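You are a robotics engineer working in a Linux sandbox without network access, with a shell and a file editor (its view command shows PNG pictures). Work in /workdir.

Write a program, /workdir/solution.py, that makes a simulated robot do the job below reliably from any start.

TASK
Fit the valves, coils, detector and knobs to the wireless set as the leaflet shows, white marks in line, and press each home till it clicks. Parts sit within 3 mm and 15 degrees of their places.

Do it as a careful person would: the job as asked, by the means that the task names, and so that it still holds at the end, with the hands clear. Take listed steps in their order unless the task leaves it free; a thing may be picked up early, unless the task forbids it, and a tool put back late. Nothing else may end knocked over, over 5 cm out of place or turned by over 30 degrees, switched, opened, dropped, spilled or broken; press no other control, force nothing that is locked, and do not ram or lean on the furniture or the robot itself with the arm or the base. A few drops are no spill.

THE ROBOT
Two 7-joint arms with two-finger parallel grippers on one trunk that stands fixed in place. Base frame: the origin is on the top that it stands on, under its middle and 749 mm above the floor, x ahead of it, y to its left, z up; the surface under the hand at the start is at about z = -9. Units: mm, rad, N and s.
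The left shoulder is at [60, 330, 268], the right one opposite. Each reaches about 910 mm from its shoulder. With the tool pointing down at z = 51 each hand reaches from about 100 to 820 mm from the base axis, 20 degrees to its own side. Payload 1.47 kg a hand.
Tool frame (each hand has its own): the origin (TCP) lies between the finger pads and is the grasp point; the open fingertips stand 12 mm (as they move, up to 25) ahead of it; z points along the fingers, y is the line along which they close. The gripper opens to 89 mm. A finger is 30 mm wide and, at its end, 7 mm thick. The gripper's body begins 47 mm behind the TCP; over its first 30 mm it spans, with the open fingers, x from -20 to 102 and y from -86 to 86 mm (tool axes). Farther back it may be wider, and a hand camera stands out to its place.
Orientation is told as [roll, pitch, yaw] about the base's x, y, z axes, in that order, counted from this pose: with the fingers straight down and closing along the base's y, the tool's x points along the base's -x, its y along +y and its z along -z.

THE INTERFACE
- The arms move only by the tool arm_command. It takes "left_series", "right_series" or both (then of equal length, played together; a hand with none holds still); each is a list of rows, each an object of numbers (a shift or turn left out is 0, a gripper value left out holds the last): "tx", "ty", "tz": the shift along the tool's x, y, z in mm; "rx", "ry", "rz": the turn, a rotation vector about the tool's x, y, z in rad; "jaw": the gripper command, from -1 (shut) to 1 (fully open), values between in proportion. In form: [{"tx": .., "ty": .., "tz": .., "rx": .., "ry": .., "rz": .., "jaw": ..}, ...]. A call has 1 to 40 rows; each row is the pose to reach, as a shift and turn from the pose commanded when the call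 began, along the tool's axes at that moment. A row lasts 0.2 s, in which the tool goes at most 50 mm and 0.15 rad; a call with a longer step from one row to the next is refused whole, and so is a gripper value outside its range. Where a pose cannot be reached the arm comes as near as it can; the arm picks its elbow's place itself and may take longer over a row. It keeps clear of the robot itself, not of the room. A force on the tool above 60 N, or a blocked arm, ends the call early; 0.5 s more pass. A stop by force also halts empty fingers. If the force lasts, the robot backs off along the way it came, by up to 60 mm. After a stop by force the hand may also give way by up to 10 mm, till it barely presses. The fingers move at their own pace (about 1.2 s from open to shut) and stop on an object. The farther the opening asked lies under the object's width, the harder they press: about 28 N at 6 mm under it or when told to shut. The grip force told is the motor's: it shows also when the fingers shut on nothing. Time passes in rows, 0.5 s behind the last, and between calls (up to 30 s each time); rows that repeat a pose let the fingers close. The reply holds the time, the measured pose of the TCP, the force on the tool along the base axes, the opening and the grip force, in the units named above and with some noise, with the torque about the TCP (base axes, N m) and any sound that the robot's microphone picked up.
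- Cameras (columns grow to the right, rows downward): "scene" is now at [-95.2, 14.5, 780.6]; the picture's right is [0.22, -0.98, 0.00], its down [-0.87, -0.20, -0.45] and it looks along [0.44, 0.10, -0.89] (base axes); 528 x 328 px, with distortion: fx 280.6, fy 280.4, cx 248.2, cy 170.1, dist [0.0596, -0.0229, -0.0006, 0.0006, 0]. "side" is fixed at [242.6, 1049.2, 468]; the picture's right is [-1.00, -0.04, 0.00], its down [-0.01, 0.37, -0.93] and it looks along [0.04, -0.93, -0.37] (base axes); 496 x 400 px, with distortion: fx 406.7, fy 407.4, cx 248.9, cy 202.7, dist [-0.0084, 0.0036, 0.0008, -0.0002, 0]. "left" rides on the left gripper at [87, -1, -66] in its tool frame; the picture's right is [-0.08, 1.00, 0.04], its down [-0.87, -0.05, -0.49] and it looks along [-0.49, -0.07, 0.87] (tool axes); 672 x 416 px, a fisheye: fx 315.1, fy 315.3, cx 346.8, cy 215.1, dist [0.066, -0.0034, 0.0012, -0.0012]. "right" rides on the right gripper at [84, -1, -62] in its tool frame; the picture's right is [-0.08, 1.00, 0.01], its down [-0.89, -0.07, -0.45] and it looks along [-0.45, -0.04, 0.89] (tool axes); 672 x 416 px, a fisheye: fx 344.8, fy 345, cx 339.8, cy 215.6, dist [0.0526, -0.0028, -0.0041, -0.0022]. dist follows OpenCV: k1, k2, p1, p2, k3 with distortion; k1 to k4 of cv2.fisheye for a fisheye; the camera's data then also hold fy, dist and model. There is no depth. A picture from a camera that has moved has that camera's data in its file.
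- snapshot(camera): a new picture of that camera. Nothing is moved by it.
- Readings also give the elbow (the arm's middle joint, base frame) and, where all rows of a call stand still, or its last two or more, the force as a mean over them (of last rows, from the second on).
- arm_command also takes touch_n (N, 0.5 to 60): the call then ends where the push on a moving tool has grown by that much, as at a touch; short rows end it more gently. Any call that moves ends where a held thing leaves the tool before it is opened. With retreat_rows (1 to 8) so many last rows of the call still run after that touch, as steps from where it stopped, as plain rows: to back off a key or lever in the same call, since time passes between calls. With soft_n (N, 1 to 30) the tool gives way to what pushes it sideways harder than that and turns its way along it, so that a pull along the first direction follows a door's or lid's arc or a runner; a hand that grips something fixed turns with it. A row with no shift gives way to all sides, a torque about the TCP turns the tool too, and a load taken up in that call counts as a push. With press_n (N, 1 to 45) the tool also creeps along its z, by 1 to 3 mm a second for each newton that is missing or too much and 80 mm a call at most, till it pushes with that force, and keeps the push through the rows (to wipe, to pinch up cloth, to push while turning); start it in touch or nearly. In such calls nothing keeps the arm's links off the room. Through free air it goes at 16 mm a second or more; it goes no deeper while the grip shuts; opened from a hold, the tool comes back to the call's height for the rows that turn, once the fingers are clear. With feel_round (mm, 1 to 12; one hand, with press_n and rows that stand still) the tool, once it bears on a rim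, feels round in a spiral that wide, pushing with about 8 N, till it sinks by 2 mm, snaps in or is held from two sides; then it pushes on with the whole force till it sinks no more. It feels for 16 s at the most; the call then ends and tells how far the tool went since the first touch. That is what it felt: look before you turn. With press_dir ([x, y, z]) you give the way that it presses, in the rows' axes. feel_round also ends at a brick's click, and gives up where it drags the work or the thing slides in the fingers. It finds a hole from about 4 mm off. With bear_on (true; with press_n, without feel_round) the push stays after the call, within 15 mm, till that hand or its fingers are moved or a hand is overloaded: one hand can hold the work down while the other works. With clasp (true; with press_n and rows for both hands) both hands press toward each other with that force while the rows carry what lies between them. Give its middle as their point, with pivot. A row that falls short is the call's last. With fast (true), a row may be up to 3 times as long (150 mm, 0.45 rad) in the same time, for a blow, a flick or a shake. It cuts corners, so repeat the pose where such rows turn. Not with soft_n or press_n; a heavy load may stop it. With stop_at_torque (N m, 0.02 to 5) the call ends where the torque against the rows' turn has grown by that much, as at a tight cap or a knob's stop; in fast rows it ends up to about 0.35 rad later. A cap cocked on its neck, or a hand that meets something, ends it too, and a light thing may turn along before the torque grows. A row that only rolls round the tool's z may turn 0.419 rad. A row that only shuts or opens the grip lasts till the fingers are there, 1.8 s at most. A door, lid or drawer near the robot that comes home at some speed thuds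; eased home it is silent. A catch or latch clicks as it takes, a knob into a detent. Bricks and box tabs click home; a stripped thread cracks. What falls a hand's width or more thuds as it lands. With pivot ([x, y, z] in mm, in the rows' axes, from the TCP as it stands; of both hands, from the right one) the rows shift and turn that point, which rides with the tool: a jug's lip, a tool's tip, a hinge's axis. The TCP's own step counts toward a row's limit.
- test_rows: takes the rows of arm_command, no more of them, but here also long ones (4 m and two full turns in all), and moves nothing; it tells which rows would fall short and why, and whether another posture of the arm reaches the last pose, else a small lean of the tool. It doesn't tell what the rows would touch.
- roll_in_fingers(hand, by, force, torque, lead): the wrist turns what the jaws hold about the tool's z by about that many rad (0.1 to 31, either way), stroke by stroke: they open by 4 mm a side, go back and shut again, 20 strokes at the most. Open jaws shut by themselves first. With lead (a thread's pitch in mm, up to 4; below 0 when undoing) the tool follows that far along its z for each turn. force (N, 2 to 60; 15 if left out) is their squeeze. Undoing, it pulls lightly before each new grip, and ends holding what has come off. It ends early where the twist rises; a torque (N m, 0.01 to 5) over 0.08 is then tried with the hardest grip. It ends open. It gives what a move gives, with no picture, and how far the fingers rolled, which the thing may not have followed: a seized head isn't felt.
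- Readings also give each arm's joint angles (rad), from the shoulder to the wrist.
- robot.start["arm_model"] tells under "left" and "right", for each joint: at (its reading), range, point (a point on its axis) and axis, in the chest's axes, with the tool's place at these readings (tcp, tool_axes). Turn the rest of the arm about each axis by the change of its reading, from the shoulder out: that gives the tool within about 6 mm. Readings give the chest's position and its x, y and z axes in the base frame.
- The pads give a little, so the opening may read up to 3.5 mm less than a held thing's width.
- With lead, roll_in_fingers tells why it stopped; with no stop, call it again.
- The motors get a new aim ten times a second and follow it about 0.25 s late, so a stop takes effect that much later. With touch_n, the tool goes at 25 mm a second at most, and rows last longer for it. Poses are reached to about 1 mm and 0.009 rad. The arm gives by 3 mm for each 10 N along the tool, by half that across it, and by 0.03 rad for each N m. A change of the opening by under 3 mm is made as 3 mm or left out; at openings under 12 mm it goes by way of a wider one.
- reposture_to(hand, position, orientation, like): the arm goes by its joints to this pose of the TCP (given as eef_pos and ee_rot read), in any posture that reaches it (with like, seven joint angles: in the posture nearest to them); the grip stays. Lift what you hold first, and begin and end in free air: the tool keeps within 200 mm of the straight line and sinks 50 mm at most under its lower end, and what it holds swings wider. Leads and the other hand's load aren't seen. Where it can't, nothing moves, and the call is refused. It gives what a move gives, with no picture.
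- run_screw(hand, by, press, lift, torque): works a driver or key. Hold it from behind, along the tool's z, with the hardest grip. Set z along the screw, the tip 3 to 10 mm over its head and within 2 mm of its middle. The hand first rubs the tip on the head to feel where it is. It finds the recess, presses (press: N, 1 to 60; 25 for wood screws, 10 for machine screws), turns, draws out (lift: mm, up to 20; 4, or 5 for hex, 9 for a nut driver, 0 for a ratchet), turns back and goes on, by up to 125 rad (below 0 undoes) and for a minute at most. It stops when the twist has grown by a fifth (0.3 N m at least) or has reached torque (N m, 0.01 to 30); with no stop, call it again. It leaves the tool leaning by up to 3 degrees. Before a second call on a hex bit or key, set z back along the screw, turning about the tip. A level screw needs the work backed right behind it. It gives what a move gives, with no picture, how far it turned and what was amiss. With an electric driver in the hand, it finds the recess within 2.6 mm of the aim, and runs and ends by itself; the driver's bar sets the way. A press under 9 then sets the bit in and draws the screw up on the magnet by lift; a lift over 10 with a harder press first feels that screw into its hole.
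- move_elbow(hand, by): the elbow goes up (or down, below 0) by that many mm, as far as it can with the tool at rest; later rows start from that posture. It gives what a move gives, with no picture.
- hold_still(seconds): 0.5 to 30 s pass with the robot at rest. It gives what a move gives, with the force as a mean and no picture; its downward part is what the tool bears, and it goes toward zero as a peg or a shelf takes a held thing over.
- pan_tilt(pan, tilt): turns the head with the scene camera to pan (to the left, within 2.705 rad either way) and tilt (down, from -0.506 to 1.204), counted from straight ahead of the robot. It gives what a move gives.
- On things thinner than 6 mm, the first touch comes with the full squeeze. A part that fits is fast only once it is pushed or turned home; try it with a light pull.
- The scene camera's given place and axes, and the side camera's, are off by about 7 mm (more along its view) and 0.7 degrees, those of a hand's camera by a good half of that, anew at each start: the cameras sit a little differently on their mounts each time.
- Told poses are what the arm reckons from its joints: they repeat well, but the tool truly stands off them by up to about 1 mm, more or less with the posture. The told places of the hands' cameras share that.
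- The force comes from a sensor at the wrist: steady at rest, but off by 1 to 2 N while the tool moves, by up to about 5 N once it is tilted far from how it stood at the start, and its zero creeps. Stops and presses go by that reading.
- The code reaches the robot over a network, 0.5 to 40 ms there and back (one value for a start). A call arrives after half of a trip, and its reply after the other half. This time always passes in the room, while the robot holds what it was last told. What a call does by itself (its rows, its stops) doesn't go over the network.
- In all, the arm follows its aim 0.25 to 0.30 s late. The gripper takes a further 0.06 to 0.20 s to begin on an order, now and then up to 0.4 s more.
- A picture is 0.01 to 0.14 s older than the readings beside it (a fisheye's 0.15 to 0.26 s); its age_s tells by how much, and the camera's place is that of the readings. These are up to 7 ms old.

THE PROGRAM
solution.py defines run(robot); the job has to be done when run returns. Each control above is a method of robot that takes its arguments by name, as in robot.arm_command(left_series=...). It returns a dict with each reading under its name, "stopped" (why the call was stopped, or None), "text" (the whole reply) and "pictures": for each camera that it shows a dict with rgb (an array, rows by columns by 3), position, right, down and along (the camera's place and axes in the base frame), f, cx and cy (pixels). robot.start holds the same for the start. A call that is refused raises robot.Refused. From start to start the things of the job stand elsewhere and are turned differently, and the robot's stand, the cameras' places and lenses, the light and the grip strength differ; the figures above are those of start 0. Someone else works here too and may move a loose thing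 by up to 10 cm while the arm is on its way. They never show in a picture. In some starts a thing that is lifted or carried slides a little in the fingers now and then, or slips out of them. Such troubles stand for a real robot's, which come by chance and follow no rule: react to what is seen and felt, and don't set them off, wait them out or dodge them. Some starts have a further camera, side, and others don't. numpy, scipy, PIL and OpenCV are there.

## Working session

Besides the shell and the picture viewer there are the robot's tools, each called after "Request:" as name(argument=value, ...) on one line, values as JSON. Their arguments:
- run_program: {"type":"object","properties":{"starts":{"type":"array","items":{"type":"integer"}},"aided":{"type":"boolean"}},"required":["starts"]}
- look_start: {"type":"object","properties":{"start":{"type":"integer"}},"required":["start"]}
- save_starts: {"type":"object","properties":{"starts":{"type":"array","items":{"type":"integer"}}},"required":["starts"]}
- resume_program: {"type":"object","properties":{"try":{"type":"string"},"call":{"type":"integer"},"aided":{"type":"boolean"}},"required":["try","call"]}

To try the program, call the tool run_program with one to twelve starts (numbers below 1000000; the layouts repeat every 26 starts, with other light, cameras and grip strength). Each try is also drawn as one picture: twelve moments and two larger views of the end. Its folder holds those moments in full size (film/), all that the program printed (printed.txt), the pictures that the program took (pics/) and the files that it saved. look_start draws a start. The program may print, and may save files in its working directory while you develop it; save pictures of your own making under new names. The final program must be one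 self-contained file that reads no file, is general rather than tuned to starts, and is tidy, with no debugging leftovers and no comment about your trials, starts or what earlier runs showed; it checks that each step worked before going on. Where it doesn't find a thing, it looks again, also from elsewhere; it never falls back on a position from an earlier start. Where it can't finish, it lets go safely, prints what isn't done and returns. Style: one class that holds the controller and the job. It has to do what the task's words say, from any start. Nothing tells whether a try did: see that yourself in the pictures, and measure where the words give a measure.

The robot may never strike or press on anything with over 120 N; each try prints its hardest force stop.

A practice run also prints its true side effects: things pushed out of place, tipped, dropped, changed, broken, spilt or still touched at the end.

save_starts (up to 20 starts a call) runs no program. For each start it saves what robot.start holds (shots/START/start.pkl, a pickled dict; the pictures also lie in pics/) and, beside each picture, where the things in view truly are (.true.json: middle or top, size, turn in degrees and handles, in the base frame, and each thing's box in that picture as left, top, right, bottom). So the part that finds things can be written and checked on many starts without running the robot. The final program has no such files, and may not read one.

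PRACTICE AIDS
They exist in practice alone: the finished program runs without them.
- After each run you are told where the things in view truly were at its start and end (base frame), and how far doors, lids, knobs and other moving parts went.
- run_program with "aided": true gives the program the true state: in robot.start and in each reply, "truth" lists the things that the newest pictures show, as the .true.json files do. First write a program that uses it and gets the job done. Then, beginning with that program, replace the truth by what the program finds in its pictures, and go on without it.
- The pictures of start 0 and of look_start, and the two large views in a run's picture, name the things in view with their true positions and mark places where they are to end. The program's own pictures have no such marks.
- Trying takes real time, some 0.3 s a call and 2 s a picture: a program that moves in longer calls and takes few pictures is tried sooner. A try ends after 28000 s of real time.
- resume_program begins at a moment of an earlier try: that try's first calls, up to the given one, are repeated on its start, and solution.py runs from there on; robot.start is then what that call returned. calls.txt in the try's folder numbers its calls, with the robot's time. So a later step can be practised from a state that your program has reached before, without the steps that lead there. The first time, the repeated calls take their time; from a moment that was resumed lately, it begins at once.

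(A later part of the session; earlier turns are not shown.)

```bash
cd /workdir; cat src/f_look.py; cat src/a_geometry.py
```

```text
    # ------------------------------------------------------------ finding things

    def calibrate(self, views, deck, scale, reaches):
        """Takes over the deck's pose, the scale and the cameras' mounts if the views bear them out."""
        mounts, deck, scale, share = calibrate(views, self.mount, deck, scale, reaches)
        if share > 0.6:
            self.mount, self.deck, self.scale = mounts, deck, scale
            self.table = deck[2, 3] - DECK_HEIGHT * scale
        for view in views:
            view.camera = view.tool @ self.mount[view.hand]
        return share > 0.6

    def find_set(self):
        plan = floor_plan(self.views, (0, -750), (950, 750), next(self.floors()), 5, above=70)
        poses = shift((self.table + DECK_HEIGHT) * Z) @ turn(np.outer(circle(90), Z))
        found = [(score, pose, scale) for scale in (0.96, 1.04)
                 for score, pose in matches(plan, scaled(set_model(), scale), poses, 10)]
        found.sort(key=lambda match: -match[0])
        return any(self.calibrate(self.views, pose @ turn(flip * Z), scale, (10, 8, 6, 4, 3, 2))
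                   for flip in (0, np.pi) for _, pose, scale in found)

    def fixed_furniture(self):
        """The set with what stands out of its deck, and the leaflet."""
        shapes = [box(-DECK_HEIGHT / 2 * Z, (350, 180, DECK_HEIGHT))]
        shapes += [piece.points for piece in set_model() if piece.faces is not None]
        shapes += [lathe([(3, 0), (3, 14.3)], at, sides=6) for at in (*DIALS, SMALL_SHAFT)]
        found = [obstacle("set", apply(self.deck, self.scale * shape)) for shape in shapes]
        leaflet = leaflet_shape(shared_features(self.views), self.table)
        return found + ([] if leaflet is None else [obstacle("leaflet", leaflet)])

    def sightings(self, thing, plans, close_views=()):
        """Where some plans show a thing, as (belief up to 1, pose), checked in the best views of each spot."""
        floor, covers = plans[0].floor, plans[0].covers
        guesses, found = [], []
        if thing.pose is not None and -5 < apply(thing.pose, thing.hull)[:, 2].min() - floor.height < 35:
            guesses.append((plans[0], 0.55, thing.pose))
        for poses in thing.rests:
            poses = shift(floor.height * Z) @ poses
            height = apply(poses[0], thing.model[0].points)[:, 2].max()
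            plan = min(plans, key=lambda plan: abs(plan.points[0, 0, 2] - height))
            guesses += [(plan, score, pose) for score, pose in matches(plan, thing.model, poses, 9)
                        if score > 0.2 and not self.in_block(thing, pose)][:4]
        for plan, score, pose in guesses:
            spot = norm(plan.points - apply(pose, thing.middle)).argmin()
            best = np.argsort(-plan.worth.reshape(len(plan.views), -1)[:, spot])[:4]
            views = close_views or [plan.views[i] for i in best]
            if close_views:
                pose, share = settle_askew(views, thing, pose, floor, covers)
            else:
                pose, share = settle(views, thing.model, pose, covers)
            middle = apply(pose, thing.middle)
            if (all(distance_to(cover.faces, middle) > 0 for cover in covers)
                    and has_colour(views, thing.model[0], pose) and not self.in_block(thing, pose)):
                found.append((score * share, pose))
                thing.dbg2 = getattr(thing, 'dbg2', []) + [(score, share, pose)]  # DEV
        return found

    def floors(self):
        """What a part may lie on: the table top and the deck."""
        yield Record(name="table", height=self.table, sides=self.top, tone=np.zeros(3))
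        sides = faces_of(apply(self.deck, self.scale * box(0, np.array([326, 156, 1])))[:, :2])
        yield Record(name="set", height=self.deck[2, 3], sides=sides, tone=np.array(TONES["deck"]))

    def find_all(self, things, covers):
        """Gives each thing the place in the survey that shows it best and is not taken."""
        plans = [floor_plan(self.views, (-60, -820), (1020, 820), next(self.floors()), pitch, covers, above)
                 for pitch, above in ((3, 15), (4, 75))]
        found = [(belief, thing, pose) for thing in things
                 for belief, pose in self.sightings(thing, plans)]
        for belief, thing, pose in sorted(found, key=lambda sighting: -sighting[0]):
            thing.dbg = getattr(thing, 'dbg', []) + [(belief, apply(pose, thing.middle), self.taken(thing, pose))]  # DEV
            if belief > 0.2 and thing.pose is None and not self.taken(thing, pose):
                thing.pose = pose
        self.plan = plans[0]

    def look(self, hand):
        """A new view from where the hand is, once it has come to rest."""
        self.call("hold_still", seconds=0.5)
        picture = self.picture(hand)
        tool = camera_pose(picture) @ inverse(self.told_mount[hand])
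        self.aim[hand] = tool
        view = make_view(picture, hand, tool, self.opening(hand), self.mount[hand])
        if self.plan:
            pixels = project(view, self.plan.points[::3, ::3])
            bare = (self.plan.seen & (norm(self.plan.tones) < 0.1))[::3, ::3] & in_frame(view, pixels)
            bare &= sample(uncovered(view, self.furniture, 3), pixels) > 0.9
            if bare.any():
                view.cast = np.median(tone(sample(view.rgb, pixels))[bare], 0)
        return view

    def look_at(self, hands, target, ways, distance, rolls=circle(8)):
        """A view of a target along the handiest of some ways, or None if no hand gets there."""
        for _ in range(3):
            options = [(cost, hand, posture) for hand in hands for cost, posture
                       in zip(*self.viewpoints(hand, target, ways, distance, rolls))]
            cost, hand, posture = min(options, key=lambda option: option[0])
            if np.isinf(cost):
                distance += 50
                continue
            try:
                self.travel(hand, posture)
            except RuntimeError:
                continue
            return self.look(hand)
        return None

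    def survey(self, offset=(0, 0, 0)):
        """Takes new views of the whole table."""
        views = []
        for hand in HANDS:
            foot = self.arms[hand].points[0] * (1, 1, 0)
            for x, y, roll in SURVEY:
                target = np.array([x, y * SIDE[hand], 0.0]) + offset
                eye = foot + unit(target - foot) * np.clip(norm(target - foot), 300, 640) + 440 * Z
                eye[0] = max(eye[0], 190)
                for turns in ([0], [-30, 30, -60, 60]):
                    rolls = SIDE[hand] * deg(roll + np.array(turns))
                    views.append(self.look_at([hand], target, [target - eye], norm(target - eye), rolls))
                    if views[-1]:
                        break
        if not any(views):
            raise RuntimeError("no hand can look round")
        self.views = [view for view in views if view]
        even_out(self.views)

    def views_of_set(self, hands):
        views = [self.look_at([hand], self.deck[:3, 3], 0.6 * heading(side + deg([-30, 0, 30])) - Z, 250)
                 for hand in hands for side in circle(3)]
        return [view for view in views if view]

    def take_stock(self):
        """Finds the table, the set, the leaflet, the wooden blocks and the parts."""
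        self.furniture = [obstacle("unknown", box(900 * X, (1400, 2400, 570)))]
        for hand in HANDS:
            self.rise(hand, max(350 - self.tool(hand)[2, 3], 0))
        for offset in (0, 0, 0), (60, 60, 0), (-40, -80, 0):
            self.survey(offset)
            self.top = table_top(plan_view(self.views, (-50, -900), (1150, 900), self.table, 10))
            if self.find_set():
                break
        else:
            raise RuntimeError("the set is nowhere to be seen")
        self.furniture = self.fixed_furniture()
        self.views += self.views_of_set(HANDS[::-1])
        self.calibrate(self.views, self.deck, self.scale, (5, 3, 2, 2))
        even_out(self.views)
        self.furniture = self.fixed_furniture()
        for block in make_blocks(self.scale):
            self.find_all([block], self.covers() + self.furniture[-1:])
            if block.pose is not None:
                self.furniture.append(obstacle("block", apply(block.pose, block.hull)))
        self.parts = make_parts(self.scale)
        self.find_all(self.parts, self.covers())

    def covers(self):
        """What may hide a loose part."""
        fitted = [obstacle(part.name, apply(part.pose, part.hull)) for part in self.parts if part.fitted]
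        return (trunk_obstacles(self.arms, self.reading["head pan, tilt"][0]) + fitted
                + [thing for thing in self.furniture if thing.name in ("set", "leaflet")])

    def in_block(self, thing, pose):
        """Whether a thing would lie inside a wooden block, whose holes look much like knobs."""
        return any(distance_to(block.faces, apply(pose, thing.middle) - 3 * Z) < 0
                   for block in self.furniture if block.name == "block")

    def taken(self, thing, pose):
        """Whether another part is known to lie where this thing seems to."""
        return any(norm(apply(part.pose, part.middle) - apply(pose, thing.middle)) < 25
                   for part in self.parts if part.pose is not None and part is not thing)

    def ranked(self, part, sightings, near, radius):
        """Sightings of a part, best first; doubtful are those far off and those where the fingers missed it."""
        found = []
        for belief, pose in sightings:
            middle = apply(pose, part.middle)
            doubt = 0.25 * norm(middle - near) / radius + 0.1 * sum(norm(middle - at) < 15 for at in part.missed_at)
            if not self.taken(part, pose):
                found.append((belief - doubt, pose))
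        print("spot", part.name, [(round(b, 2), round(norm(apply(p, part.middle) - near)), round(p[2, 2], 2)) for b, p in sorted(found, key=lambda s: -s[0])[:3]])  # DEV
        return sorted(found, key=lambda sighting: -sighting[0])

    def spot(self, part, distance, radius, least):
        """Looks from two sides at where a part is thought to be; gives the poses that the views bear out."""
        near, part.views = apply(part.pose, part.middle), []
        for slopes in (0.1, 0.45), (0.45, 0.8):
            slopes = (0.75,) if part.kind == "valve" and stands(part) else slopes
            ways = unit(np.vstack([slope * heading(circle(6)) - Z for slope in slopes]))
            for view in part.views:
                ways = ways[ways @ unit(near - view.camera[:3, 3]) < 0.88]
            part.views += filter(None, [self.look_at(HANDS, near, ways, distance)])
        if not part.views:
            return []
        plans = [floor_plan(part.views[:1], near - radius, near + radius, floor, 2.5, self.covers())
                 for floor in itertools.islice(self.floors(), 1 + part.astray)]
        for other in self.parts:
            if other is not part and other.pose is not None and not other.fitted:
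                was = apply(other.pose, other.middle)
                found = self.ranked(other, self.sightings(other, plans[:1]), was, 250) if norm(was - near) < 120 else []
                if found and found[0][0] > 0.45:
                    other.pose = found[0][1]
        found = [sighting for plan in plans for sighting in self.sightings(part, [plan], part.views)]
        return [pose for belief, pose in self.ranked(part, found, near, radius) if belief > least - 0.06 * part.astray]

    def leads(self, part):
        """Yields poses in which a part may lie: as last known, somewhere round there, anywhere on the table."""
        if part.pose is not None:
            yield part.pose
            yield from self.spot(part, 330, 300, 0.12)[:2]
        for _ in range(2):
            part.pose = None
            self.survey(self.random.uniform(-50, 50, 3) * (1, 1, 0))
            self.find_all([other for other in self.parts if other.pose is None], self.covers())
            if part.pose is not None:
                yield part.pose
            if part.astray:
                yield from self.deck @ shift(np.outer((-90, 90), X)) @ part.rests[0][0]

    def locate(self, part):
        """Finds a part anew from close by."""
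        for lead in self.leads(part):
            part.pose = lead
            found = self.spot(part, 210, 170, 0.25)
            if found:
                part.pose = found[0]
                print("located", off(part, part.pose))  # DEV
                return
        part.pose = None
        raise LookupError("it is nowhere to be seen")

    def read_mark(self, part):
        """Turns an upright part's pose to where its white mark is, looking from more sides if need be."""
        target = apply(part.pose, 20 * Z)
        first = target - part.views[0].camera[:3, 3]
        for side in deg([180, 90, 270, 0, 135, 225, 315, 45, 0]) + np.arctan2(first[1], first[0]):
            angle, plainness = mark_angle(part.views, part, part.pose, self.scale)
            print("mark", np.degrees(angle), plainness)  # DEV
            if plainness > 0.2:
                part.pose = part.pose @ turn(angle * Z)
                return
            ways = np.vstack([slope * heading(side + deg([-12, 12])) - Z for slope in (0.85, 0.6)])
            view = self.look_at(HANDS, target, ways, 190)
            if view:
                self.confirm(part, view)
        raise RuntimeError("its white mark is not to be seen")

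    def confirm(self, part, view):
        """Checks that a part still lies where it did, and measures its pose more closely."""
        covers = self.covers()
        pose, share = settle([view], part.model, part.pose, covers)
        print("confirm", share, apart(pose, part.pose, part.middle))  # DEV
        if share < 0.35 or apart(pose, part.pose, part.middle)[0] > 10:
            raise RuntimeError("it is no longer where it was")
        part.views.append(view)
        both, common = settle(part.views, part.model, part.pose, covers)
        if common > share - 0.2:
            pose = fit([view], part.model, both, (1, 1, 0.02, 5e-4, 5e-4, 0.02), (5, 3, 3), covers)[0]
        else:
            part.views = [view]
        print("  both", common, apart(pose, both, part.middle), "low", apply(pose, part.hull)[:, 2].min() - self.table, pose[2, :3], off(part, pose))  # DEV
        part.pose = pose

    def follow_set(self, view):
        """Measures how the set has shifted; if it has been moved far, looks for it anew."""
        before = self.deck
        covers = [thing for thing in self.covers() if thing.name != "set"]
        covers.append(obstacle("load", apply(view.tool @ self.held.grip, self.held.part.hull)))
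        deck, share = max((fit([view], scaled(set_model(), self.scale), before,
                               (3, 3, 0.05, 1e-5, 1e-5, 0.01), reaches, covers)
                           for reaches in ((5, 3, 2), (18, 12, 8, 5, 3, 2))), key=lambda found: found[1])
        print("deck", share, (deck - self.deck)[:3, 3])  # DEV
        lost = share < 0.3
        if share > 0.62:
            self.deck = deck
        elif lost and not self.calibrate(self.views_of_set([view.hand]), before, self.scale, (8, 5, 3, 2)):
            self.survey()
            self.find_set()
        change = self.deck @ inverse(before)
        self.furniture = [obstacle("set", apply(change, thing.points)) if thing.name == "set" else thing
                          for thing in self.furniture]
        for part in self.parts:
            if part.fitted:
                part.pose = change @ part.pose
        if lost:
            self.held.part.misses += 1
            raise RuntimeError("the set did not show where it had stood")
        return change

"""Fits the knobs, the detector, the coils and the valves to the wireless set.

The hand cameras survey the table and are calibrated on the set's deck. Each part is
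found by fitting its outline, taken with a grip from which it can be turned upright,
measured again in the fingers above its socket, and pressed home till it clicks.
Lengths are in mm, angles in rad; a pose is a 4 x 4 matrix.
"""
import itertools
from types import SimpleNamespace as Record

import cv2
import numpy as np
from scipy.spatial import ConvexHull, cKDTree
from scipy.spatial.transform import Rotation

HANDS = ("left", "right")
SIDE = {"left": 1, "right": -1}
OTHER = {"left": "right", "right": "left"}
X, Y, Z = np.eye(3)
FINGERS_DOWN = np.diag([-1.0, 1.0, -1.0, 1.0])
FULL_OPENING = 88.8
deg = np.radians


# ---------------------------------------------------------------- geometry

def norm(v):
    return np.linalg.norm(v, axis=-1)


def unit(v):
    return np.asarray(v) / (norm(v)[..., None] + 1e-12)


def shift(v):
    """Pose (or poses) of a pure translation."""
    v = np.asarray(v, float)
    pose = np.tile(np.eye(4), v.shape[:-1] + (1, 1))
    pose[..., :3, 3] = v
    return pose


def turn(vector, about=(0, 0, 0)):
    """Pose (or poses) of a rotation vector's turn about a point."""
    rotation = Rotation.from_rotvec(vector).as_matrix()
    pose = shift(about - rotation @ about)
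    pose[..., :3, :3] = rotation
    return pose


def frame(y, z, origin):
    """Pose with the given z axis and a y axis as near to y as can be."""
    z = unit(z)
    x = unit(np.cross(y, z))
    pose = shift(np.broadcast_to(origin, x.shape))
    pose[..., :3, :3] = np.stack(np.broadcast_arrays(x, np.cross(z, x), z), -1)
    return pose


def inverse(pose):
    return np.linalg.inv(pose)


def apply(pose, points):
    """Points (n x 3) or one point, moved by a pose or by each of many."""
    points = np.asarray(points, float)
    if points.ndim == 1:
        return pose[..., :3, :3] @ points + pose[..., :3, 3]
    return points @ np.swapaxes(pose[..., :3, :3], -1, -2) + pose[..., None, :3, 3]


def rotation_of(pose):
    return Rotation.from_matrix(pose[..., :3, :3]).as_rotvec()


def apart(a, b, at=(0, 0, 0)):
    """Distance (of the point at) and angle between two poses."""
    return norm(apply(a, at) - apply(b, at)), norm(rotation_of(inverse(a) @ b))


def circle(count):
    return np.arange(count) * 2 * np.pi / count


def heading(angle):
    return np.stack([np.cos(angle), np.sin(angle), 0 * angle], -1)


def grid(*axes):
    return np.stack(np.meshgrid(*axes, indexing="ij"), -1).reshape(-1, len(axes)).astype(float)


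def box(middle, size, bevel=0.0):
    corners = grid(*[(-0.5, 0.5)] * 3)
    cuts = 2 * bevel * (1 - np.eye(3)) if bevel else np.zeros((1, 3))
    return np.concatenate([corners * (size - cut) + middle for cut in cuts])


def lathe(profile, at=(0, 0, 0), axis=2, sides=32):
    """Corners of a body of revolution with a profile of (radius, height) pairs."""
    rings = [heading(circle(sides)) * radius + Z * height for radius, height in profile]
    return np.roll(np.concatenate(rings), axis - 2, axis=1) + at


def faces_of(points):
    """Outward planes (normal, offset) of the convex body round some points."""
    return np.unique(ConvexHull(points).equations.round(4), axis=0)


def roll_pitch_yaw(pose):
    yaw = np.arctan2(pose[1, 0], pose[0, 0])
    rest = turn(-yaw * Z) @ pose
    return np.r_[np.arctan2(-rest[1, 2], rest[1, 1]), np.arctan2(-rest[2, 0], rest[0, 0]), yaw]


def distance_to(faces, points):
    """Distance of points from a convex body: never too large, negative inside."""
    return (points @ faces[:, :-1].T + faces[:, -1]).max(-1)


def hidden_by(faces, eye, points):
    """Which points a convex body hides from the eye."""
    rays = points - eye
    slope = rays @ faces[:, :3].T
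    cross = -(faces[:, :3] @ eye + faces[:, 3]) / np.where(abs(slope) < 1e-9, 1e-9, slope)
    enter = np.where(slope < -1e-9, cross, 0).max(1)
    leave = np.where(slope < -1e-9, np.inf, cross).min(1)
    return (enter < leave) & (enter < 1 - 0.4 / norm(rays))
```

```bash
cd /workdir; cat src/b2_vision.py
```

```text
# ---------------------------------------------------------------- seeing

def camera_pose(picture):
    return frame(picture["down"], picture["along"], picture["position"])


def make_view(picture, hand, tool, opening, mount):
    rgb = cv2.GaussianBlur(np.asarray(picture["rgb"], np.float32), (0, 0), 0.6)
    return Record(hand=hand, tool=tool, camera=tool @ mount, rgb=rgb, cast=np.zeros(3),
                  focal=np.array([picture["f"], picture["fy"]]),
                  centre=np.array([picture["cx"], picture["cy"]]),
                  bend=np.r_[picture["dist"][::-1], 1],
                  fingers=[obstacle(hand, apply(tool, points)) for points in finger_shapes(opening)])


def project(view, points):
    """Pixels of points in a fisheye view."""
    local = (points - view.camera[:3, 3]) @ view.camera[:3, :3]
    off_axis = np.hypot(local[..., 0], local[..., 1]) + 1e-9
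    angle = np.minimum(np.arctan2(off_axis, local[..., 2]), 1.4)
    bent = angle * np.polyval(view.bend, angle ** 2)
    return local[..., :2] * (bent / off_axis)[..., None] * view.focal + view.centre


def rays_through(view, pixels):
    flat, angles = (pixels - view.centre) / view.focal, np.linspace(0, 1.4, 200)
    angle = np.interp(norm(flat), angles * np.polyval(view.bend, angles ** 2), angles)[:, None]
    return np.c_[unit(flat) * np.sin(angle), np.cos(angle)] @ view.camera[:3, :3].T


def in_frame(view, pixels, border=4):
    inside = (pixels > border) & (pixels < np.array(view.rgb.shape[1::-1]) - 1 - border)
    return inside.all(-1) & (norm((pixels - view.centre) / view.focal) < 1.02)


def sample(image, pixels):
    """An image's values at a two-dimensional array of pixels."""
    return cv2.remap(image, pixels.astype(np.float32), None, cv2.INTER_LINEAR,
                     borderMode=cv2.BORDER_REPLICATE)


def tone(rgb):
    """Lightness and two colour contrasts, in which exposure and colour cast are mere offsets."""
    return np.log(np.asarray(rgb, np.float32) + 10) @ TONE_AXES.T


def finger_shapes(opening):
    half, tip = opening / 2, tip_ahead(opening)
    for side in (-1, 1):
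        yield np.r_[box((0, side * (half + 3.5), tip), (32, 9, 2)),
                    box((0, side * (half + 8), tip - 40), (34, 18, 2))]
        yield box((0, side * (half + 22), tip - 58), (36, 46, 38))


def uncovered(view, obstacles, margin):
    """A mask of the pixels that show neither the fingers nor any of the obstacles."""
    mask = np.ones(view.rgb.shape[:2], np.float32)
    for thing in view.fingers + obstacles:
        corners = thing.points[ConvexHull(thing.points).simplices]
        edges = np.linspace(corners, np.roll(corners, -1, 1), 6, axis=2)
        for facet in project(view, edges.reshape(len(corners), -1, 3)).round().astype(np.int32):
            cv2.fillPoly(mask, [facet], 0)
    return cv2.erode(mask, np.ones((2 * margin + 1,) * 2))


def plan_view(views, low, high, height, pitch, obstacles=()):
    """The tones of a level plane, each spot from the views that look most steeply down on it."""
    axes = [np.arange(low[i], high[i], pitch) for i in (0, 1)]
    points = grid(*axes, [height]).reshape(len(axes[0]), -1, 3)
    layers = np.zeros((len(views), *points.shape), np.float16)
    worth = layers[..., 0].copy()
    for index, view in enumerate(views):
        pixels = project(view, points)
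        seen = in_frame(view, pixels) * sample(uncovered(view, list(obstacles), 3), pixels)
        central = 1 - 0.3 * norm((pixels - view.centre) / view.focal) ** 2
        layers[index] = tone(sample(view.rgb, pixels)) - view.cast
        worth[index] = seen * central * unit(view.camera[:3, 3] - points)[..., 2] ** 2
    return Record(views=views, points=points, pitch=pitch, layers=layers, worth=worth,
                  tones=fused(layers, worth))


def fused(layers, worth):
    """For each spot the median of its three best layers, or the best if there are fewer, or 0."""
    order = np.argsort(-worth, 0)[:3]
    order = np.where(np.take_along_axis(worth, order, 0) > 0.3, order, order[0])
    tones = np.median(np.float32(np.take_along_axis(layers, order[..., None], 0)), 0)
    return tones * (worth.max(0) > 0.1)[..., None]


def even_out(views):
    """Finds the casts with which the views agree and the table top has the tone zero."""
    plan = plan_view(views, (0, -700), (900, 700), 0, 15)
    rows, differences = [np.ones(len(views))], [np.zeros(3)]
    for i, j in itertools.combinations(range(len(views)), 2):
        both = (plan.worth[i] > 0.3) & (plan.worth[j] > 0.3)
        if both.sum() > 50:
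            rows.append(np.sqrt(both.sum()) * np.subtract(*np.eye(len(views))[[i, j]]))
            differences.append(rows[-1][i] * np.median((plan.layers[i] - plan.layers[j])[both], 0))
    casts = np.linalg.lstsq(rows, differences, rcond=None)[0]
    near = (abs(plan.points - 320 * X) < 300).all(2)
    tones = fused(plan.layers - casts[:, None, None], plan.worth)[near]
    alike = norm(tones - tones[:, None]) < 0.06
    table = tones[alike[alike.sum(1).argmax()]].mean(0)
    for view, cast in zip(views, casts):
        view.cast = view.cast + cast + table


def table_top(plan):
    """The sides of the table top: they lie round the largest stretch that has its tone."""
    plain = (norm(plan.tones * (0.15, 1, 1)) < 0.11) & (plan.worth.max(0) > 0.1)
    plain = cv2.morphologyEx(np.uint8(plain), cv2.MORPH_OPEN, np.ones((3, 3)))
    _, labels, stats, _ = cv2.connectedComponentsWithStats(plain)
    areas = np.r_[0, stats[1:, cv2.CC_STAT_AREA]]
    return faces_of(plan.points[areas[labels] > 0.1 * areas.max()][:, :2])


def floor_plan(views, low, high, floor, pitch, covers=(), above=15):
    """A plan of what lies on a floor, with the light on that floor made even."""
    covers = [cover for cover in covers if cover.name != floor.name]
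    plan = plan_view(views, low, high, floor.height + above, pitch, covers)
    plan.floor, plan.covers, plan.layers = floor, covers, None
    plan.way = unit(plan.points.mean((0, 1)) - views[0].camera[:3, 3]) if len(views) == 1 else -Z
    plan.seen = (plan.worth.max(0) > 0.1) & (distance_to(floor.sides, plan.points[..., :2]) < 5)
    tones = raw = plan.tones - np.float32(floor.tone)
    for slack in (0.4, 0.25, 0.15, 0.12):
        bare = np.float32(plan.seen * np.exp(-norm(tones / (slack, 0.1, 0.1)) ** 2))[..., None]
        sums = np.dstack([bare * raw, bare])
        for _ in range(3):
            sums = cv2.blur(sums, (int(80 / pitch) | 1,) * 2)
        tones = raw - sums[..., :3] / (sums[..., 3:] + 1e-4)
    plan.tones = tones * plan.seen[..., None]
    return plan


def template(model, pose, pitch, way, ground):
    """A model and its shadow, seen along a way on the plane z = 0: tones against a ground, and weights."""
    pieces = [(apply(pose, piece.points), piece.material) for piece in model]
    pieces.sort(key=lambda piece: (piece[1] != "glass", piece[1] not in ("mirror", "metal"),
                                   -piece[0].mean(0) @ way))
    flats = [(points - points[:, 2:] * way / way[2])[:, 1::-1] * 3 / pitch for points, _ in pieces]
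    half = (abs(np.concatenate(flats)).max(0) / 3 + 10 / pitch).astype(int) + 1
    canvas = np.zeros((*(6 * half[::-1] + 3), 4), np.float32)
    for flat, (_, material) in zip(flats, pieces):
        corners = (flat + 3 * half + 1).round().astype(np.int32)
        cv2.fillConvexPoly(canvas, cv2.convexHull(corners), (*np.subtract(TONES[material], ground), 1))
    canvas[..., 0] -= 0.8 * (1 - canvas[..., 3]) * cv2.GaussianBlur(canvas[..., 3], (0, 0), 24 / pitch)
    canvas = cv2.GaussianBlur(canvas, (0, 0), 2.2)[1::3, 1::3]
    tones, cover = canvas[..., :3], canvas[..., 3]
    rim = cv2.dilate(cover, cv2.getStructuringElement(cv2.MORPH_ELLIPSE, (int(18 / pitch) | 1,) * 2))
    weight = (cover + rim) / (cover + rim).sum()
    tones[..., 0] -= (weight * tones[..., 0]).sum()
    return tones, weight


def matches(plan, model, poses, count):
    """The best places in a plan for a model in any of the poses, as (score up to 1, pose)."""
    def swept(layer, kernel):
        return cv2.filter2D(layer, -1, kernel, borderType=cv2.BORDER_CONSTANT)

    image = cv2.GaussianBlur(np.float32(plan.tones), (0, 0), 0.6)
    squares = (image ** 2).sum(2)
    best, which = np.full(image.shape[:2], -1, np.float32), np.zeros(image.shape[:2], int)
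    for index, pose in enumerate(shift(-plan.points[0, 0] * Z) @ poses):
        tones, weight = template(model, pose, plan.pitch, plan.way, plan.floor.tone)
        common = sum(swept(image[..., i], weight * tones[..., i]) for i in range(3))
        contrast = swept(squares, weight) - swept(image[..., 0], weight) ** 2
        score = 2 * common / (contrast + (weight * norm(tones) ** 2).sum())
        which[score > best], best = index, np.maximum(score, best)
    found = []
    for _ in range(count):
        spot = np.unravel_index(best.argmax(), best.shape)
        found.append((float(best[spot]), shift(plan.points[spot] * (1, 1, 0)) @ poses[which[spot]]))
        best[norm(plan.points - plan.points[spot]) < 0.5 * plan.pitch * min(weight.shape)] = -1
    return found


def outline(view, model, pose, obstacles, shortest):
    """Visible points on the outlines of a model's pieces, their tangents and their pieces."""
    eye = apply(inverse(pose), view.camera[:3, 3])
    rows = [np.zeros((0, 7))]
    for index, piece in enumerate(model):
        if not piece.edged:
            continue
        rays = piece.points - eye
        local = rays @ frame(view.camera[:3, 1] @ pose[:3, :3], rays.mean(0), 0)[:3, :3]
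        flat = local[:, :2] / local[:, 2:] * view.focal
        ring = cv2.convexHull(flat.astype(np.float32), returnPoints=False)[:, 0]
        ring = np.r_[ring, ring[0]]
        run = np.r_[0, np.cumsum(norm(np.diff(flat[ring], axis=0)))]
        if run[-1] > shortest:
            count = int(np.clip(run[-1] / 3, 6, 80))
            at = np.interp((np.arange(count) + 0.5) * run[-1] / count, run, np.arange(len(run)))
            a, b = piece.points[ring[at.astype(int)]], piece.points[ring[at.astype(int) + 1]]
            rows.append(np.c_[a + (b - a) * (at % 1)[:, None], unit(b - a), np.full(count, index)])
    rows = np.concatenate(rows)
    rows = rows[in_frame(view, project(view, apply(pose, rows[:, :3])))]
    for index, piece in enumerate(model):
        if piece.faces is not None:
            rows = rows[(rows[:, 6] == index) | ~hidden_by(piece.faces, eye, rows[:, :3])]
    for thing in view.fingers + list(obstacles):
        rows = rows[~hidden_by(thing.faces @ pose, eye, rows[:, :3])]
    return apply(pose, rows[:, :3]), rows[:, 3:6] @ pose[:3, :3].T, rows[:, 6].astype(int)


def edges(view, model, pose, reach, obstacles=()):
    """Where a view shows edges within reach (pixels) of a model's outline.

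    For each point of the outline: how far out its edge lies, how clear that edge is, and by
    how many pixels the point goes outward for each millimetre that it is moved.
    """
    points, tangents, pieces = outline(view, model, pose, obstacles, 6 * reach)
    vague = np.array([piece.material in ("glass", "hole") for piece in model])[pieces]
    found = Record(points=points, slopes=points, gaps=0.0 * vague, clear=0.0 * vague, sharp=~vague)
    found.pieces = pieces  # DEV
    if not len(points):
        return found
    pixels = project(view, points)
    rates = (project(view, points[:, None] + 0.01 * np.eye(3)) - pixels[:, None]) / 0.01
    along = unit((tangents[:, None] @ rates)[:, 0])
    normals = along[:, ::-1] * (1, -1)
    offsets = np.arange(-reach - 2, reach + 2.1, 0.5)
    lines = pixels[:, None] + normals[:, None] * offsets[:, None]
    rgb = np.mean([sample(view.rgb, lines + side * along[:, None]) for side in (-1, 0, 1)], 0)
    tones, light, offsets = tone(rgb), rgb ** 2.2, offsets[2:-1] - 0.25
    steps, rises = tones[:, :-3] - tones[:, 3:], light[:, :-3] - light[:, 3:]
    wanted = unit(np.array([TONES[piece.material] for piece in model]) * (0.6, 1, 1))[pieces]
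    strength = np.where(vague[:, None], 0.5 * norm(steps), (steps @ wanted[..., None])[..., 0])
    peak = np.arange(len(points)), (strength / (1 + (offsets / reach) ** 2)).argmax(1)
    rise = (rises @ unit(rises[peak])[..., None])[..., 0] * (abs(offsets - offsets[peak[1], None]) < 1.8)
    share = np.maximum(rise - 0.5 * rise.max(1, keepdims=True), 1e-9)
    found.slopes, found.gaps = (rates @ normals[..., None])[..., 0], share @ offsets / share.sum(1)
    found.clear = np.clip(strength[peak] / 0.06 - 0.3, 0, 1) * (abs(found.gaps) < reach)
    return found


def twist_rows(found, pivot, axes):
    """For each edge: pixels outward for a shift along each axis, and for a turn about it."""
    return np.c_[found.slopes @ axes, np.cross(found.points - pivot, found.slopes) @ axes]


def robust_step(rows, gaps, clear, reach, spread, so_far):
    """The step that closes most gaps while the sum of all steps stays within its spread."""
    step, prior = np.zeros(len(spread)), (0.6 * reach / np.asarray(spread)) ** 2
    for width in (1.0, 0.5, 0.3, 0.3):
        weighted = rows.T * clear / (1 + ((rows @ step - gaps) / (width * reach)) ** 2) ** 2
        step = np.linalg.solve(weighted @ rows + np.diag(prior), weighted @ gaps - prior * so_far)
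    return step


def fit(views, model, pose, spread, reaches, obstacles=(), axes=np.eye(3), least=0):
    """Lays a model's outline on the edges in some views; gives the pose and the share that fits.

    spread tells how far the pose may be off: three shifts along the axes, three turns about them.
    A short outline proves little: it counts as one of at least so many points.
    """
    middle, so_far = model[0].points.mean(0), np.zeros(6)
    for reach in reaches:
        found = [edges(view, model, pose, reach, obstacles) for view in views]
        pivot = apply(pose, middle)
        rows = np.concatenate([twist_rows(some, pivot, axes) for some in found])
        gaps, clear, sharp = np.concatenate([(some.gaps, some.clear, some.sharp) for some in found], 1)
        step = robust_step(rows, gaps, clear * (0.4 + 0.6 * sharp), reach, spread, so_far)
        pose, so_far = shift(axes @ step[:3]) @ turn(axes @ step[3:], pivot) @ pose, so_far + step
    return pose, (clear * sharp * (abs(rows @ step - gaps) < 0.6 * reach)).sum() / max(sharp.sum() + 5, least)


def settle(views, model, pose, obstacles):
    """Fits a thing that rests as in a pose, but may be shifted and turned."""
    return fit(views, model, pose, (8, 8, 0.05, 5e-4, 5e-4, 0.3), (11, 7, 4, 3, 2), obstacles)


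def settle_askew(views, part, pose, floor, obstacles):
    """As settle, unless the views plainly show that the part leans or lies on something."""
    best, middle = settle(views, part.model, pose, obstacles), apply(pose, part.middle)
    nearer = views[0].camera[:3, 3] - middle
    to_beat = best[1] + 0.1
    for lift, lean in itertools.product((2, 13), np.r_[[0 * Z], 0.3 * heading(circle(5))]):
        guess = shift(lift * nearer / nearer[2]) @ turn(lean, middle) @ pose
        found = fit(views, part.model, guess, (6, 6, 6, 0.15, 0.15, 0.2), (9, 6, 4, 3, 2), obstacles)
        if found[1] > to_beat and -2.5 < apply(found[0], part.hull)[:, 2].min() - floor.height < 30:
            best, to_beat = found, found[1]
    return best


def pose_in_hand(view, part, grip):
    """The pose of a held part: close to its grip, unless it has plainly slid or swung in the fingers."""
    was, pads = view.tool @ grip, (tip_ahead(part.width) - 8) * Z
    sight = frame(view.tool[:3, 1], apply(was, part.middle) - view.camera[:3, 3], 0)
    best, share = fit([view], part.model, was, (0.25, 0.5, 0.01, 0.001, 0.001, 0.002), (6, 4, 4),
                      axes=sight[:3, :3], least=90)
    first = share  # DEV
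    to_beat = max(share + 0.25, 0.55)
    slides = np.r_[grid((0, -6, 6), (0, -6, 6, -12), (0, -0.25, 0.25, -0.5, 0.5), [0]),
                   grid([0], (0, 6), (0, -0.2, 0.2), (-0.15, 0.15))]
    for x, z, swing, skew in slides if share < 0.7 else ():
        guess = view.tool @ shift((x, 0, z)) @ turn(swing * Y + skew * np.cross(grip[:3, 2], Y), pads) @ grip
        pose, share = fit([view], part.model, guess, (1.5, 0.5, 1.5, 0.02, 0.05, 0.02), (12, 8, 5, 4),
                          axes=view.tool[:3, :3], least=90)
        share -= np.dot((0.01, 0.15), apart(pose, was, part.waist * Z))
        if share > to_beat:
            best, to_beat = pose, share
    print("in hand", first, "SLID" * bool(to_beat > max(first + 0.25, 0.55)), to_beat)  # DEV
    return best


def calibrate(views, mounts, deck, scale, reaches):
    """Fits the deck's pose, the set's scale and the cameras' mounts to views of the set."""
    spread = np.r_[20, 20, 20, 1e-5, 1e-5, 0.1, 0.05, np.tile([3, 3, 3, 0.006, 0.006, 0.006], 2),
                   np.full(3 * len(views), 0.5)]
    so_far, mounts = np.zeros(len(spread)), dict(mounts)
    for reach in reaches:
        model, rows, found = scaled(set_model(), scale), [], []
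        for index, view in enumerate(views):
            own, mount = slice(19 + 3 * index, 22 + 3 * index), 7 + 6 * HANDS.index(view.hand)
            view.camera = shift(so_far[own]) @ view.tool @ mounts[view.hand]
            found.append(edges(view, model, deck, reach))
            block = np.zeros((len(found[-1].gaps), len(spread)))
            block[:, :6] = twist_rows(found[-1], deck[:3, 3], np.eye(3))
            block[:, 6] = (found[-1].slopes * (found[-1].points - deck[:3, 3])).sum(1)
            block[:, mount:mount + 6] = -twist_rows(found[-1], view.camera[:3, 3], view.camera[:3, :3])
            block[:, own] = -found[-1].slopes
            rows.append(block)
        gaps, clear = np.concatenate([(some.gaps, some.clear) for some in found], 1)
        step = robust_step(np.concatenate(rows), gaps, clear, reach, spread, so_far)
        deck, scale = shift(step[:3]) @ turn(step[3:6], deck[:3, 3]) @ deck, scale * (1 + step[6])
        for hand, change in zip(HANDS, step[7:19].reshape(2, 6)):
            mounts[hand] = mounts[hand] @ shift(change[:3]) @ turn(change[3:])
        so_far += step
    return mounts, deck, scale, np.mean(clear * (abs(gaps) < 1.2))


def has_colour(views, piece, pose):
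    """Whether the hue of a strongly coloured piece is to be seen at its place."""
    wanted = np.array(TONES[piece.material][1:])
    points = apply(pose, 0.8 * piece.points + 0.2 * piece.points.mean(0))[None]
    seen = [np.median(tone(sample(view.rgb, project(view, points)))[0] - view.cast, 0)[1:]
            for view in views]
    return norm(wanted) < 0.5 or (seen @ unit(wanted) / (norm(seen) + 0.03)).max() > 0.78


def mark_angle(views, part, pose, scale):
    """How far a part is turned about its axis from a pose, by its white mark, and how plainly."""
    if part.kind == "valve":
        spots, facing = grid([0], [-14.9], np.arange(13, 29, 2.5)), -Y
    else:
        spots, facing = np.r_[grid([0], [5, 7, 9], [24]), grid([0], [15.5, 18, 20.5], [6])], Z
    angles = circle(180)
    poses = pose @ turn(np.outer(angles, Z))
    whiter = unit(np.subtract(TONES["white"], TONES[part.model[0].material]))
    total, count = np.zeros(180), np.full(180, 2.0)
    for view in views:
        eye = view.camera[:3, 3]
        lines = [apply(poses, scale * spots + x * X) for x in (0, -3, 3)]
        middle, *sides = [tone(sample(view.rgb, project(view, line))) @ whiter for line in lines]
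        seen = (unit(eye - lines[0]) * (poses[:, None, :3, :3] @ facing)).sum(2) > 0.25
        seen &= in_frame(view, project(view, lines[0]))
        for faces in [finger.faces for finger in view.fingers] + [part.model[1].faces @ inverse(pose)]:
            seen &= ~hidden_by(faces, eye, lines[0].reshape(-1, 3)).reshape(seen.shape)
        total += (seen * (middle - np.maximum(*sides))).sum(1)
        count += seen.sum(1)
    return angles[(total / count).argmax()], (total / count).max()


def shared_features(views):
    """The places of print and other patterns that two of the views show."""
    sift, matcher = cv2.SIFT_create(1200, contrastThreshold=0.02), cv2.BFMatcher(crossCheck=True)
    seen, places = [], []
    for view in views:
        grey = np.uint8(np.clip(view.rgb.mean(2) * 150 / np.exp(view.cast[0] / 0.9), 0, 255))
        keys, looks = sift.detectAndCompute(grey, np.uint8(uncovered(view, [], 4)))
        if len(keys) > 1:
            seen.append((view.camera[:3, 3], rays_through(view, cv2.KeyPoint_convert(keys)), looks))
    for (eye, rays, looks), (other_eye, other_rays, other_looks) in itertools.combinations(seen, 2):
        i, j = np.array([(m.queryIdx, m.trainIdx) for m in matcher.match(looks, other_looks)]).T
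        across = np.cross(rays[i], other_rays[j])
        depth = (np.cross(other_eye - eye, other_rays[j]) * across).sum(1) / (norm(across) ** 2 + 1e-9)
        meet = (abs(unit(across) @ (other_eye - eye)) < 1.5) & (norm(across) > 0.15) & (depth > 80)
        places.append(eye + rays[i][meet] * depth[meet, None])
    return np.concatenate(places)


def leaflet_shape(features, table):
    """The wedge that the leaflet's stand fills, from the features that lie on its leaning board."""
    points, lean = features[abs(features[:, 2] - table - 165) < 135] - table * Z, np.tan(deg(30))
    backs = heading(circle(720))
    depths = np.round((backs @ points.T - lean * points[:, 2]) / 5)
    counts = [np.unique(row, return_counts=True) for row in depths]
    best = np.argmax([count.max(initial=0) for _, count in counts])
    if counts[best][1].max(initial=0) < 40:
        return None
    depth = counts[best][0][counts[best][1].argmax()]
    stand = frame(backs[best], Z, table * Z)
    board = points[abs(depths[best] - depth) <= 1] @ stand[:3, :3]
    board = board[abs(board[:, 0] - np.percentile(board[:, 0], (2, 98)).mean()) < 240]
    left, right = np.sort(board[:, 0])[[8, -9]]
    width = max(right - left + 32, 750 - (right - left))
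    wedge = [(x, y, z) for x in (-width / 2, width / 2)
             for y, z in ((0, 0), (300 * lean, 300), (205, 300), (205, 0))]
    return apply(stand @ shift(((left + right) / 2, np.median(board[:, 1] - lean * board[:, 2]), 0)), wedge)
```

```bash
cd /workdir/dev; cat data.py; cat proxy.py; cat x_run.py; cat ed.py; cat lg.sh sm.sh; cat build.py
```

```text
import pickle,glob,sys,time,os
from core import *
from mont import mont
np.set_printoptions(precision=2,suppress=True,linewidth=200)
SURVEYS=sorted(glob.glob('/workdir/runs/009_*')+glob.glob('/workdir/runs/010_*'),key=lambda r:r[-3:])
def calls(run):
    f=open(run+'/calls.pk','rb')
    while True:
        try: yield pickle.load(f)
        except Exception: return
def tool_of(r,h):
    P=shift(r[h+'_eef_pos']); P[:3,:3]=Rotation.from_euler('xyz',r[h+'_ee_rot']).as_matrix(); return P@FINGERS_DOWN
def load(run):
    V=[];T={};mount={}
    for i,(n,kw,r) in enumerate(calls(run)):
        if n=='tag': V[-1].tag=r; continue
        if not isinstance(r,dict): continue
        if n=='start': start=r
        for t in r.get('truth') or []:
            k=t['name']
            if k=='tuning knob' and k in T and norm(np.subtract(T[k]['centre'],t['centre']))>25: k+='2'
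            T[k]=t
        if 'left_eef_pos' in r: last=r
        if n=='snapshot' and kw['camera'] in HANDS:
            h=kw['camera']; p=dict(r['pictures'][h]); p['rgb']=cv2.imdecode(p['rgb'],1); t=tool_of(last,h)
            mount.setdefault(h,inverse(t)@camera_pose(p))
            v=make_view(p,h,camera_pose(p)@inverse(mount[h]),last[h+'_gripper_width'],mount[h]); v.tag=None; v.n=i; v.reading=last; V.append(v)
    return Record(views=V,truth=T,mount=mount,start=start)
def untone(t,gain=1):
    return np.clip(np.exp(t@np.linalg.inv(TONE_AXES).T)*gain-10,0,255).astype(np.uint8)[...,::-1]
def true_pose(t): return shift(t['centre'])@turn(deg(t['yaw'])*Z)@turn(deg(t['tilt'])*X)
def true_deck(T):
    t=T['wireless set']; s=t['size'][0]/350
    return shift([*t['centre'][:2],t['foot_top_z'][0]+66.3*s])@turn(deg(t['yaw'])*Z),s
def overlay(v,items,z=2,crop=True,obstacles=(),reach=3):
    im=cv2.resize(np.clip(v.rgb,0,255).astype(np.uint8)[...,::-1],None,fx=z,fy=z,interpolation=cv2.INTER_CUBIC); U=[]
    for model,pose in items:
        e=edges(v,model,pose,reach,obstacles); u=project(v,e.points); U.append(u)
        for p,g,c in zip(u,e.gaps,e.clear): cv2.circle(im,tuple(np.round((p+.5)*z-.5).astype(int)),1,(0,255,0) if c>.5 and abs(g)<1.2 else (0,0,255),-1)
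    U=np.concatenate(U[:1] if crop==1 else U)
    if crop and len(U):
        lo=np.maximum(U.min(0)-25,0).astype(int)*z; hi=(U.max(0)+25).astype(int)*z; im=im[lo[1]:hi[1],lo[0]:hi[0]]
    return im
def loadcal(run):
    D=load(run); D.mounts,D.deck,D.scale,D.top=pickle.load(open(run+'/cal.pk','rb'))
    for v in D.views: v.camera=v.tool@D.mounts[v.hand]
    D.survey=[v for v in D.views if v.tag=='survey']; even_out(D.survey); D.table=D.deck[2,3]-DECK_HEIGHT*D.scale
    return D
from multiprocessing import Pool
cv2.setNumThreads(1)
def offline_job(D):
    st=dict(D.start); R=Record(start=st,snapshot=lambda camera:st); j=WirelessSetJob(R); j.views=[v for v in D.views if v.tag=='survey']; return j
def cal_job(run,tags=(None,'survey','set')):
    D=load(run); j=offline_job(D); j.mount,j.deck,j.scale,j.top=pickle.load(open(run+'/cal.pk','rb')); j.table=j.deck[2,3]-DECK_HEIGHT*j.scale
    for v in D.views: v.camera=v.tool@j.mount[v.hand]
    j.views=[v for v in D.views if v.tag in tags]; even_out(j.views); j.parts=make_parts(j.scale)
    if not os.path.exists(run+'/furn.pk'): pickle.dump(j.fixed_furniture(),open(run+'/furn.pk','wb'))
    j.furniture=pickle.load(open(run+'/furn.pk','rb'))
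    return D,j
import core; core.say=print; core.dump=core.keep=core.off=lambda *a:None
def true_parts(D,j):
    for p,k in zip(j.parts,['tuning knob','tuning knob2']+[p.name for p in j.parts[2:]]):
        p.pose=true_pose(D.truth[k])@shift(-p.middle); p.pose[2,3]+=j.table-apply(p.pose,p.hull)[:,2].min()
    j.furniture+=[obstacle('block',apply(true_pose(t),box(0,np.array(t['size'])))) for k,t in D.truth.items() if 'block' in k]
def dumps(run):
    f=open(run+'/dump.pk','rb')
    while True:
        try: yield pickle.load(f)
        except Exception: return
def rundir(s): return sorted(glob.glob(f'/workdir/runs/{s}' if '_' in str(s) else f'/workdir/runs/*_start{s}'))[-1]
def restore(run,n,at=None):
    """job as it was at the last keep before call n, with the readings of call `at` (default n)"""
    run=rundir(run); k=[d for d in dumps(run) if d[0]=='keep' and d[1]<=n][-1]; last=None
    for i,(nm,kw,r) in enumerate(calls(run)):
        if i==0: st=r
        if isinstance(r,dict) and 'left_eef_pos' in r: last=r
        if i>=(at or n): break
    j=WirelessSetJob(Record(start=st,snapshot=lambda camera:st)); s=dict(k[3]); P=s.pop('parts'); j.__dict__.update(s); j.reading=last
    j.parts=make_parts(j.scale)
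    for p,q in zip(j.parts,P): p.__dict__.update(q)
    return j,j.parts[k[2]]
def view_at(run,n,j):
    for i,(nm,kw,r) in enumerate(calls(rundir(run))):
        if isinstance(r,dict) and 'left_eef_pos' in r: last=r
        if i==n:
            h=kw['camera']; p=dict(r['pictures'][h]); p['rgb']=cv2.imdecode(p['rgb'],1)
            v=make_view(p,h,camera_pose(p)@inverse(j.told_mount[h]),last[h+'_gripper_width'],j.mount[h]); v.truth=r.get('truth'); return v
def nearest(j,hand,q,b=None):
    a=j.arms[hand]; b=j.balls_now(hand) if b is None else b; T,pl,ax=forward(a,np.array(q)[None]); m,r,_=link_balls(pl,ax)
    M=np.r_[apply(T[0],b[:,:3]),m[0]]; R=np.r_[b[:,3],r]; o=[]
    for t in j.obstacles(hand):
        d=distance_to(t.faces,M)-R
        if t.name==hand: d[-4:]=999
        o.append((round(float(d.min())),t.name,int(d.argmin())-len(b)))
    return sorted(o)[:3]
def survey_job(run):
    """job of a full run, with its survey views"""
    n=[d for d in dumps(rundir(run)) if d[0]=='keep'][0][1]; j,p=restore(run,n); j.views=[]
    for i,(nm,kw,r) in enumerate(calls(rundir(run))):
        if isinstance(r,dict) and 'left_eef_pos' in r: last=r
        if i>=n: break
        if nm=='snapshot' and i>2:
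            h=kw['camera']; p=dict(r['pictures'][h]); p['rgb']=cv2.imdecode(p['rgb'],1)
            j.views.append(make_view(p,h,camera_pose(p)@inverse(j.told_mount[h]),last[h+'_gripper_width'],j.mount[h]))
    even_out(j.views); return j
def plan_image(j):
    pl=plan_view(j.views,(-60,-700),(900,700),j.table+10,2)
    im=np.ascontiguousarray(untone(pl.tones+tone([150,150,150]))[::-1,::-1])
    def px(p): return tuple(int(v) for v in ((700-p[1])/2,(900-p[0])/2))
    for o in j.obstacles('left'): cv2.polylines(im,[cv2.convexHull(np.array([px(p) for p in o.points]))],True,(0,255,255),1)
    return im
def state(start,n,at=None):
    r=rundir(start).split('/')[-1]; j,p=restore(r,n,at); f=f'/tmp/plan_{r}.pk'
    if not os.path.exists(f):
        J=survey_job(r); J.find_all([],J.covers()); J.plan.views=J.plan.worth=None; pickle.dump((J.plan,plan_image(J)),open(f,'wb'))
    j.plan,j.image=pickle.load(open(f,'rb')); return j,p
import pickle as _pk, time as _tm, sys as _sys, builtins as _bi, traceback as _tb
np.set_printoptions(precision=2,suppress=True,linewidth=200)
_log=open('log.txt','w')
def print(*a): _bi.print(*a,file=_log,flush=True)
def say(*a): _bi.print(*a); print(*a)
class Proxy:
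    def __init__(s,r,verbose=True):
        s._r=r; s.start=r.start; s.Refused=r.Refused; s._f=open('calls.pk','wb'); s.n=0; s.v=verbose; s.truth={}; s._put('start',{},r.start); s._cpu=_tm.process_time(); s.t0=_tm.time()
    def _put(s,n,kw,r):
        if isinstance(r,dict):
            if r.get('pictures'): s.last_truth=r.get('truth') or []
            for t in r.get('truth') or []:
                k=t['name']
                if k=='tuning knob' and k in s.truth and np.linalg.norm(np.subtract(s.truth[k]['centre'],t['centre']))>25: k+='2'
                s.truth[k]=t
            r=dict(r); r['pictures']={c:dict(p,rgb=cv2.imencode('.png',p['rgb'])[1]) for c,p in r.get('pictures',{}).items()}
        _pk.dump((n,kw,r),s._f); s._f.flush()
    def __getattr__(s,n):
        def f(**kw):
            cpu=_tm.process_time()-s._cpu; s.n+=1
            names=[x.name for x in _tb.extract_stack()]; names=names[len(names)-names[::-1].index('run'):]
            who='/'.join([x for x in names if x not in('call','f','picture')][-3:])
            try: r=getattr(s._r,n)(**kw)
            except s.Refused as e:
                s._put(n,kw,str(e)); print(f'  #{s.n} {who} REFUSED {e}'); s._cpu=_tm.process_time(); raise
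            s._put(n,kw,r)
            h=kw.get('hand') or ('left' if 'left_series' in kw else 'right' if 'right_series' in kw else s.__dict__.get('h','left')); s.h=h
            o={k:v for k,v in kw.items() if not k.endswith('series') and k not in('hand','position','orientation','like','press_dir')}
            if n=='test_rows':
                if 'short' in r['text']: print(f'  #{s.n} {who}',r['text'][:300])
            elif n=='snapshot': print(f'  #{s.n} {who} snap {kw["camera"]}'+(f' cpu {cpu:.1f}' if cpu>.5 else ''))
            elif s.v:
                ex=[l for l in r['text'].splitlines() if not l.startswith(('left_','right_','time_s','chest','head pan','left joints','right joints'))]
                print(f"  #{s.n} {who} {h[0]} t{r['time_s']} p{r[h+'_eef_pos']} F{r[h+'_contact_force']} w{r[h+'_gripper_width']} g{r[h+'_gripper_force']} {o or ''} {' | '.join(ex)[:300]}"+(f' cpu {cpu:.1f}' if cpu>.5 else ''))
            s._cpu=_tm.process_time()
            return r
        return f
_dump=open('dump.pk','wb')
def dump(tag,view,part,*a): _pk.dump((tag,_P.n,view.hand,view.tool,view.camera,part.name,*a),_dump); _dump.flush()
def keep(job,part):
    st={k:v for k,v in job.__dict__.items() if k in('aim','mount','told_mount','table','scale','deck','top','mishaps','furniture')}
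    st['reading']={k:v for k,v in job.reading.items() if k not in('pictures','truth')}
    st['parts']=[dict(pose=p.pose,fitted=p.fitted,moves=p.moves,misses=p.misses) for p in job.parts]
    _pk.dump(('keep',_P.n,[p is part for p in job.parts].index(True),st),_dump); _dump.flush()
def off(part,pose):
    T=[t for k,t in _P.truth.items() if k.startswith(part.name)]
    if not T: return ''
    m=apply(pose,part.middle); t=min(T,key=lambda t:norm(m-t['centre']))
    return f"OFF {m-t['centre']} yaw {(np.degrees(np.arctan2(pose[1,0],pose[0,0]))-t['yaw']+180)%360-180:.1f} tilt {t.get('tilt')}"
def run(robot):
    global _P
    _P=Proxy(robot); j=WirelessSetJob(_P)
    try: j.run()
    except Exception: say(_tb.format_exc()[-900:])
    say('real',round(_tm.time()-_P.t0),'cpu',round(_tm.process_time()))
import glob
def sub(a,b,count=1):
    hits=[f for f in glob.glob('/workdir/src/*.py') if a in open(f).read()]
    n=sum(open(f).read().count(a) for f in hits)
    assert n==count or (count==0 and n),(n,a)
    for f in hits: s=open(f).read(); open(f,'w').write(s.replace(a,b))
def swap(name,text):
    """replace a whole def (function or method) by text"""
    import re
    ind='    ' if text.startswith('    ') or name.startswith('.') else ''; name=name.lstrip('.')
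    for f in glob.glob('/workdir/src/*.py'):
        s=open(f).read(); m=re.search(r'^%sdef %s\(.*?(?=\n+(?:^%s\S|^\S|\Z))'%(ind,name,ind),s,re.S|re.M)
        if m:
            rest=s[m.end():]
            open(f,'w').write(s[:m.start()]+(text.rstrip('\n')+rest if text else rest.lstrip('\n'))); return
    raise KeyError(name)
#!/bin/bash
# usage: lg.sh run pattern before after [nth]
f=$(ls -d /workdir/runs/*_start$1 | tail -1)/log.txt
n=$(grep -n -E "$2" $f | sed -n "${5:-1}p" | cut -d: -f1)
sed -n "$((n-$3)),$((n+$4))p" $f | sed -E 's/stops so far: [0-9]+, the hardest at [0-9]+ N( \|)?//; s/np.float64\(([-0-9]*\.[0-9]{0,2})[^)]*\)/\1/g; s/\{.seconds.: 0.5\}//; s/\(the readings.*//; s/([0-9]\.[0-9]{2})[0-9]+/\1/g; s/the force on the tool changed by as much.*/TOUCH/' | cut -c1-${W:-230}
#!/bin/bash
f=$(ls -d /workdir/runs/*_start$1 | tail -1)/log.txt
grep -v "^  #" $f | sed -E 's/np.float64\(([-0-9]*\.[0-9]{0,2})[^)]*\)/\1/g; s/([0-9]\.[0-9]{2})[0-9]+/\1/g; s/  +/ /g'
import sys,glob
core=''.join(open(f).read() for f in sorted(glob.glob('/workdir/src/*.py')))
open('/workdir/dev/core.py','w').write(core)
if len(sys.argv)>1:
    if sys.argv[1]=='final': out=''.join(l for l in core.splitlines(True) if not l.rstrip().endswith('# DEV'))
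    else: out=core+''.join('\n'+open('/workdir/dev/'+f).read() for f in sys.argv[1:])
    open('/workdir/solution.py','w').write(out)
```

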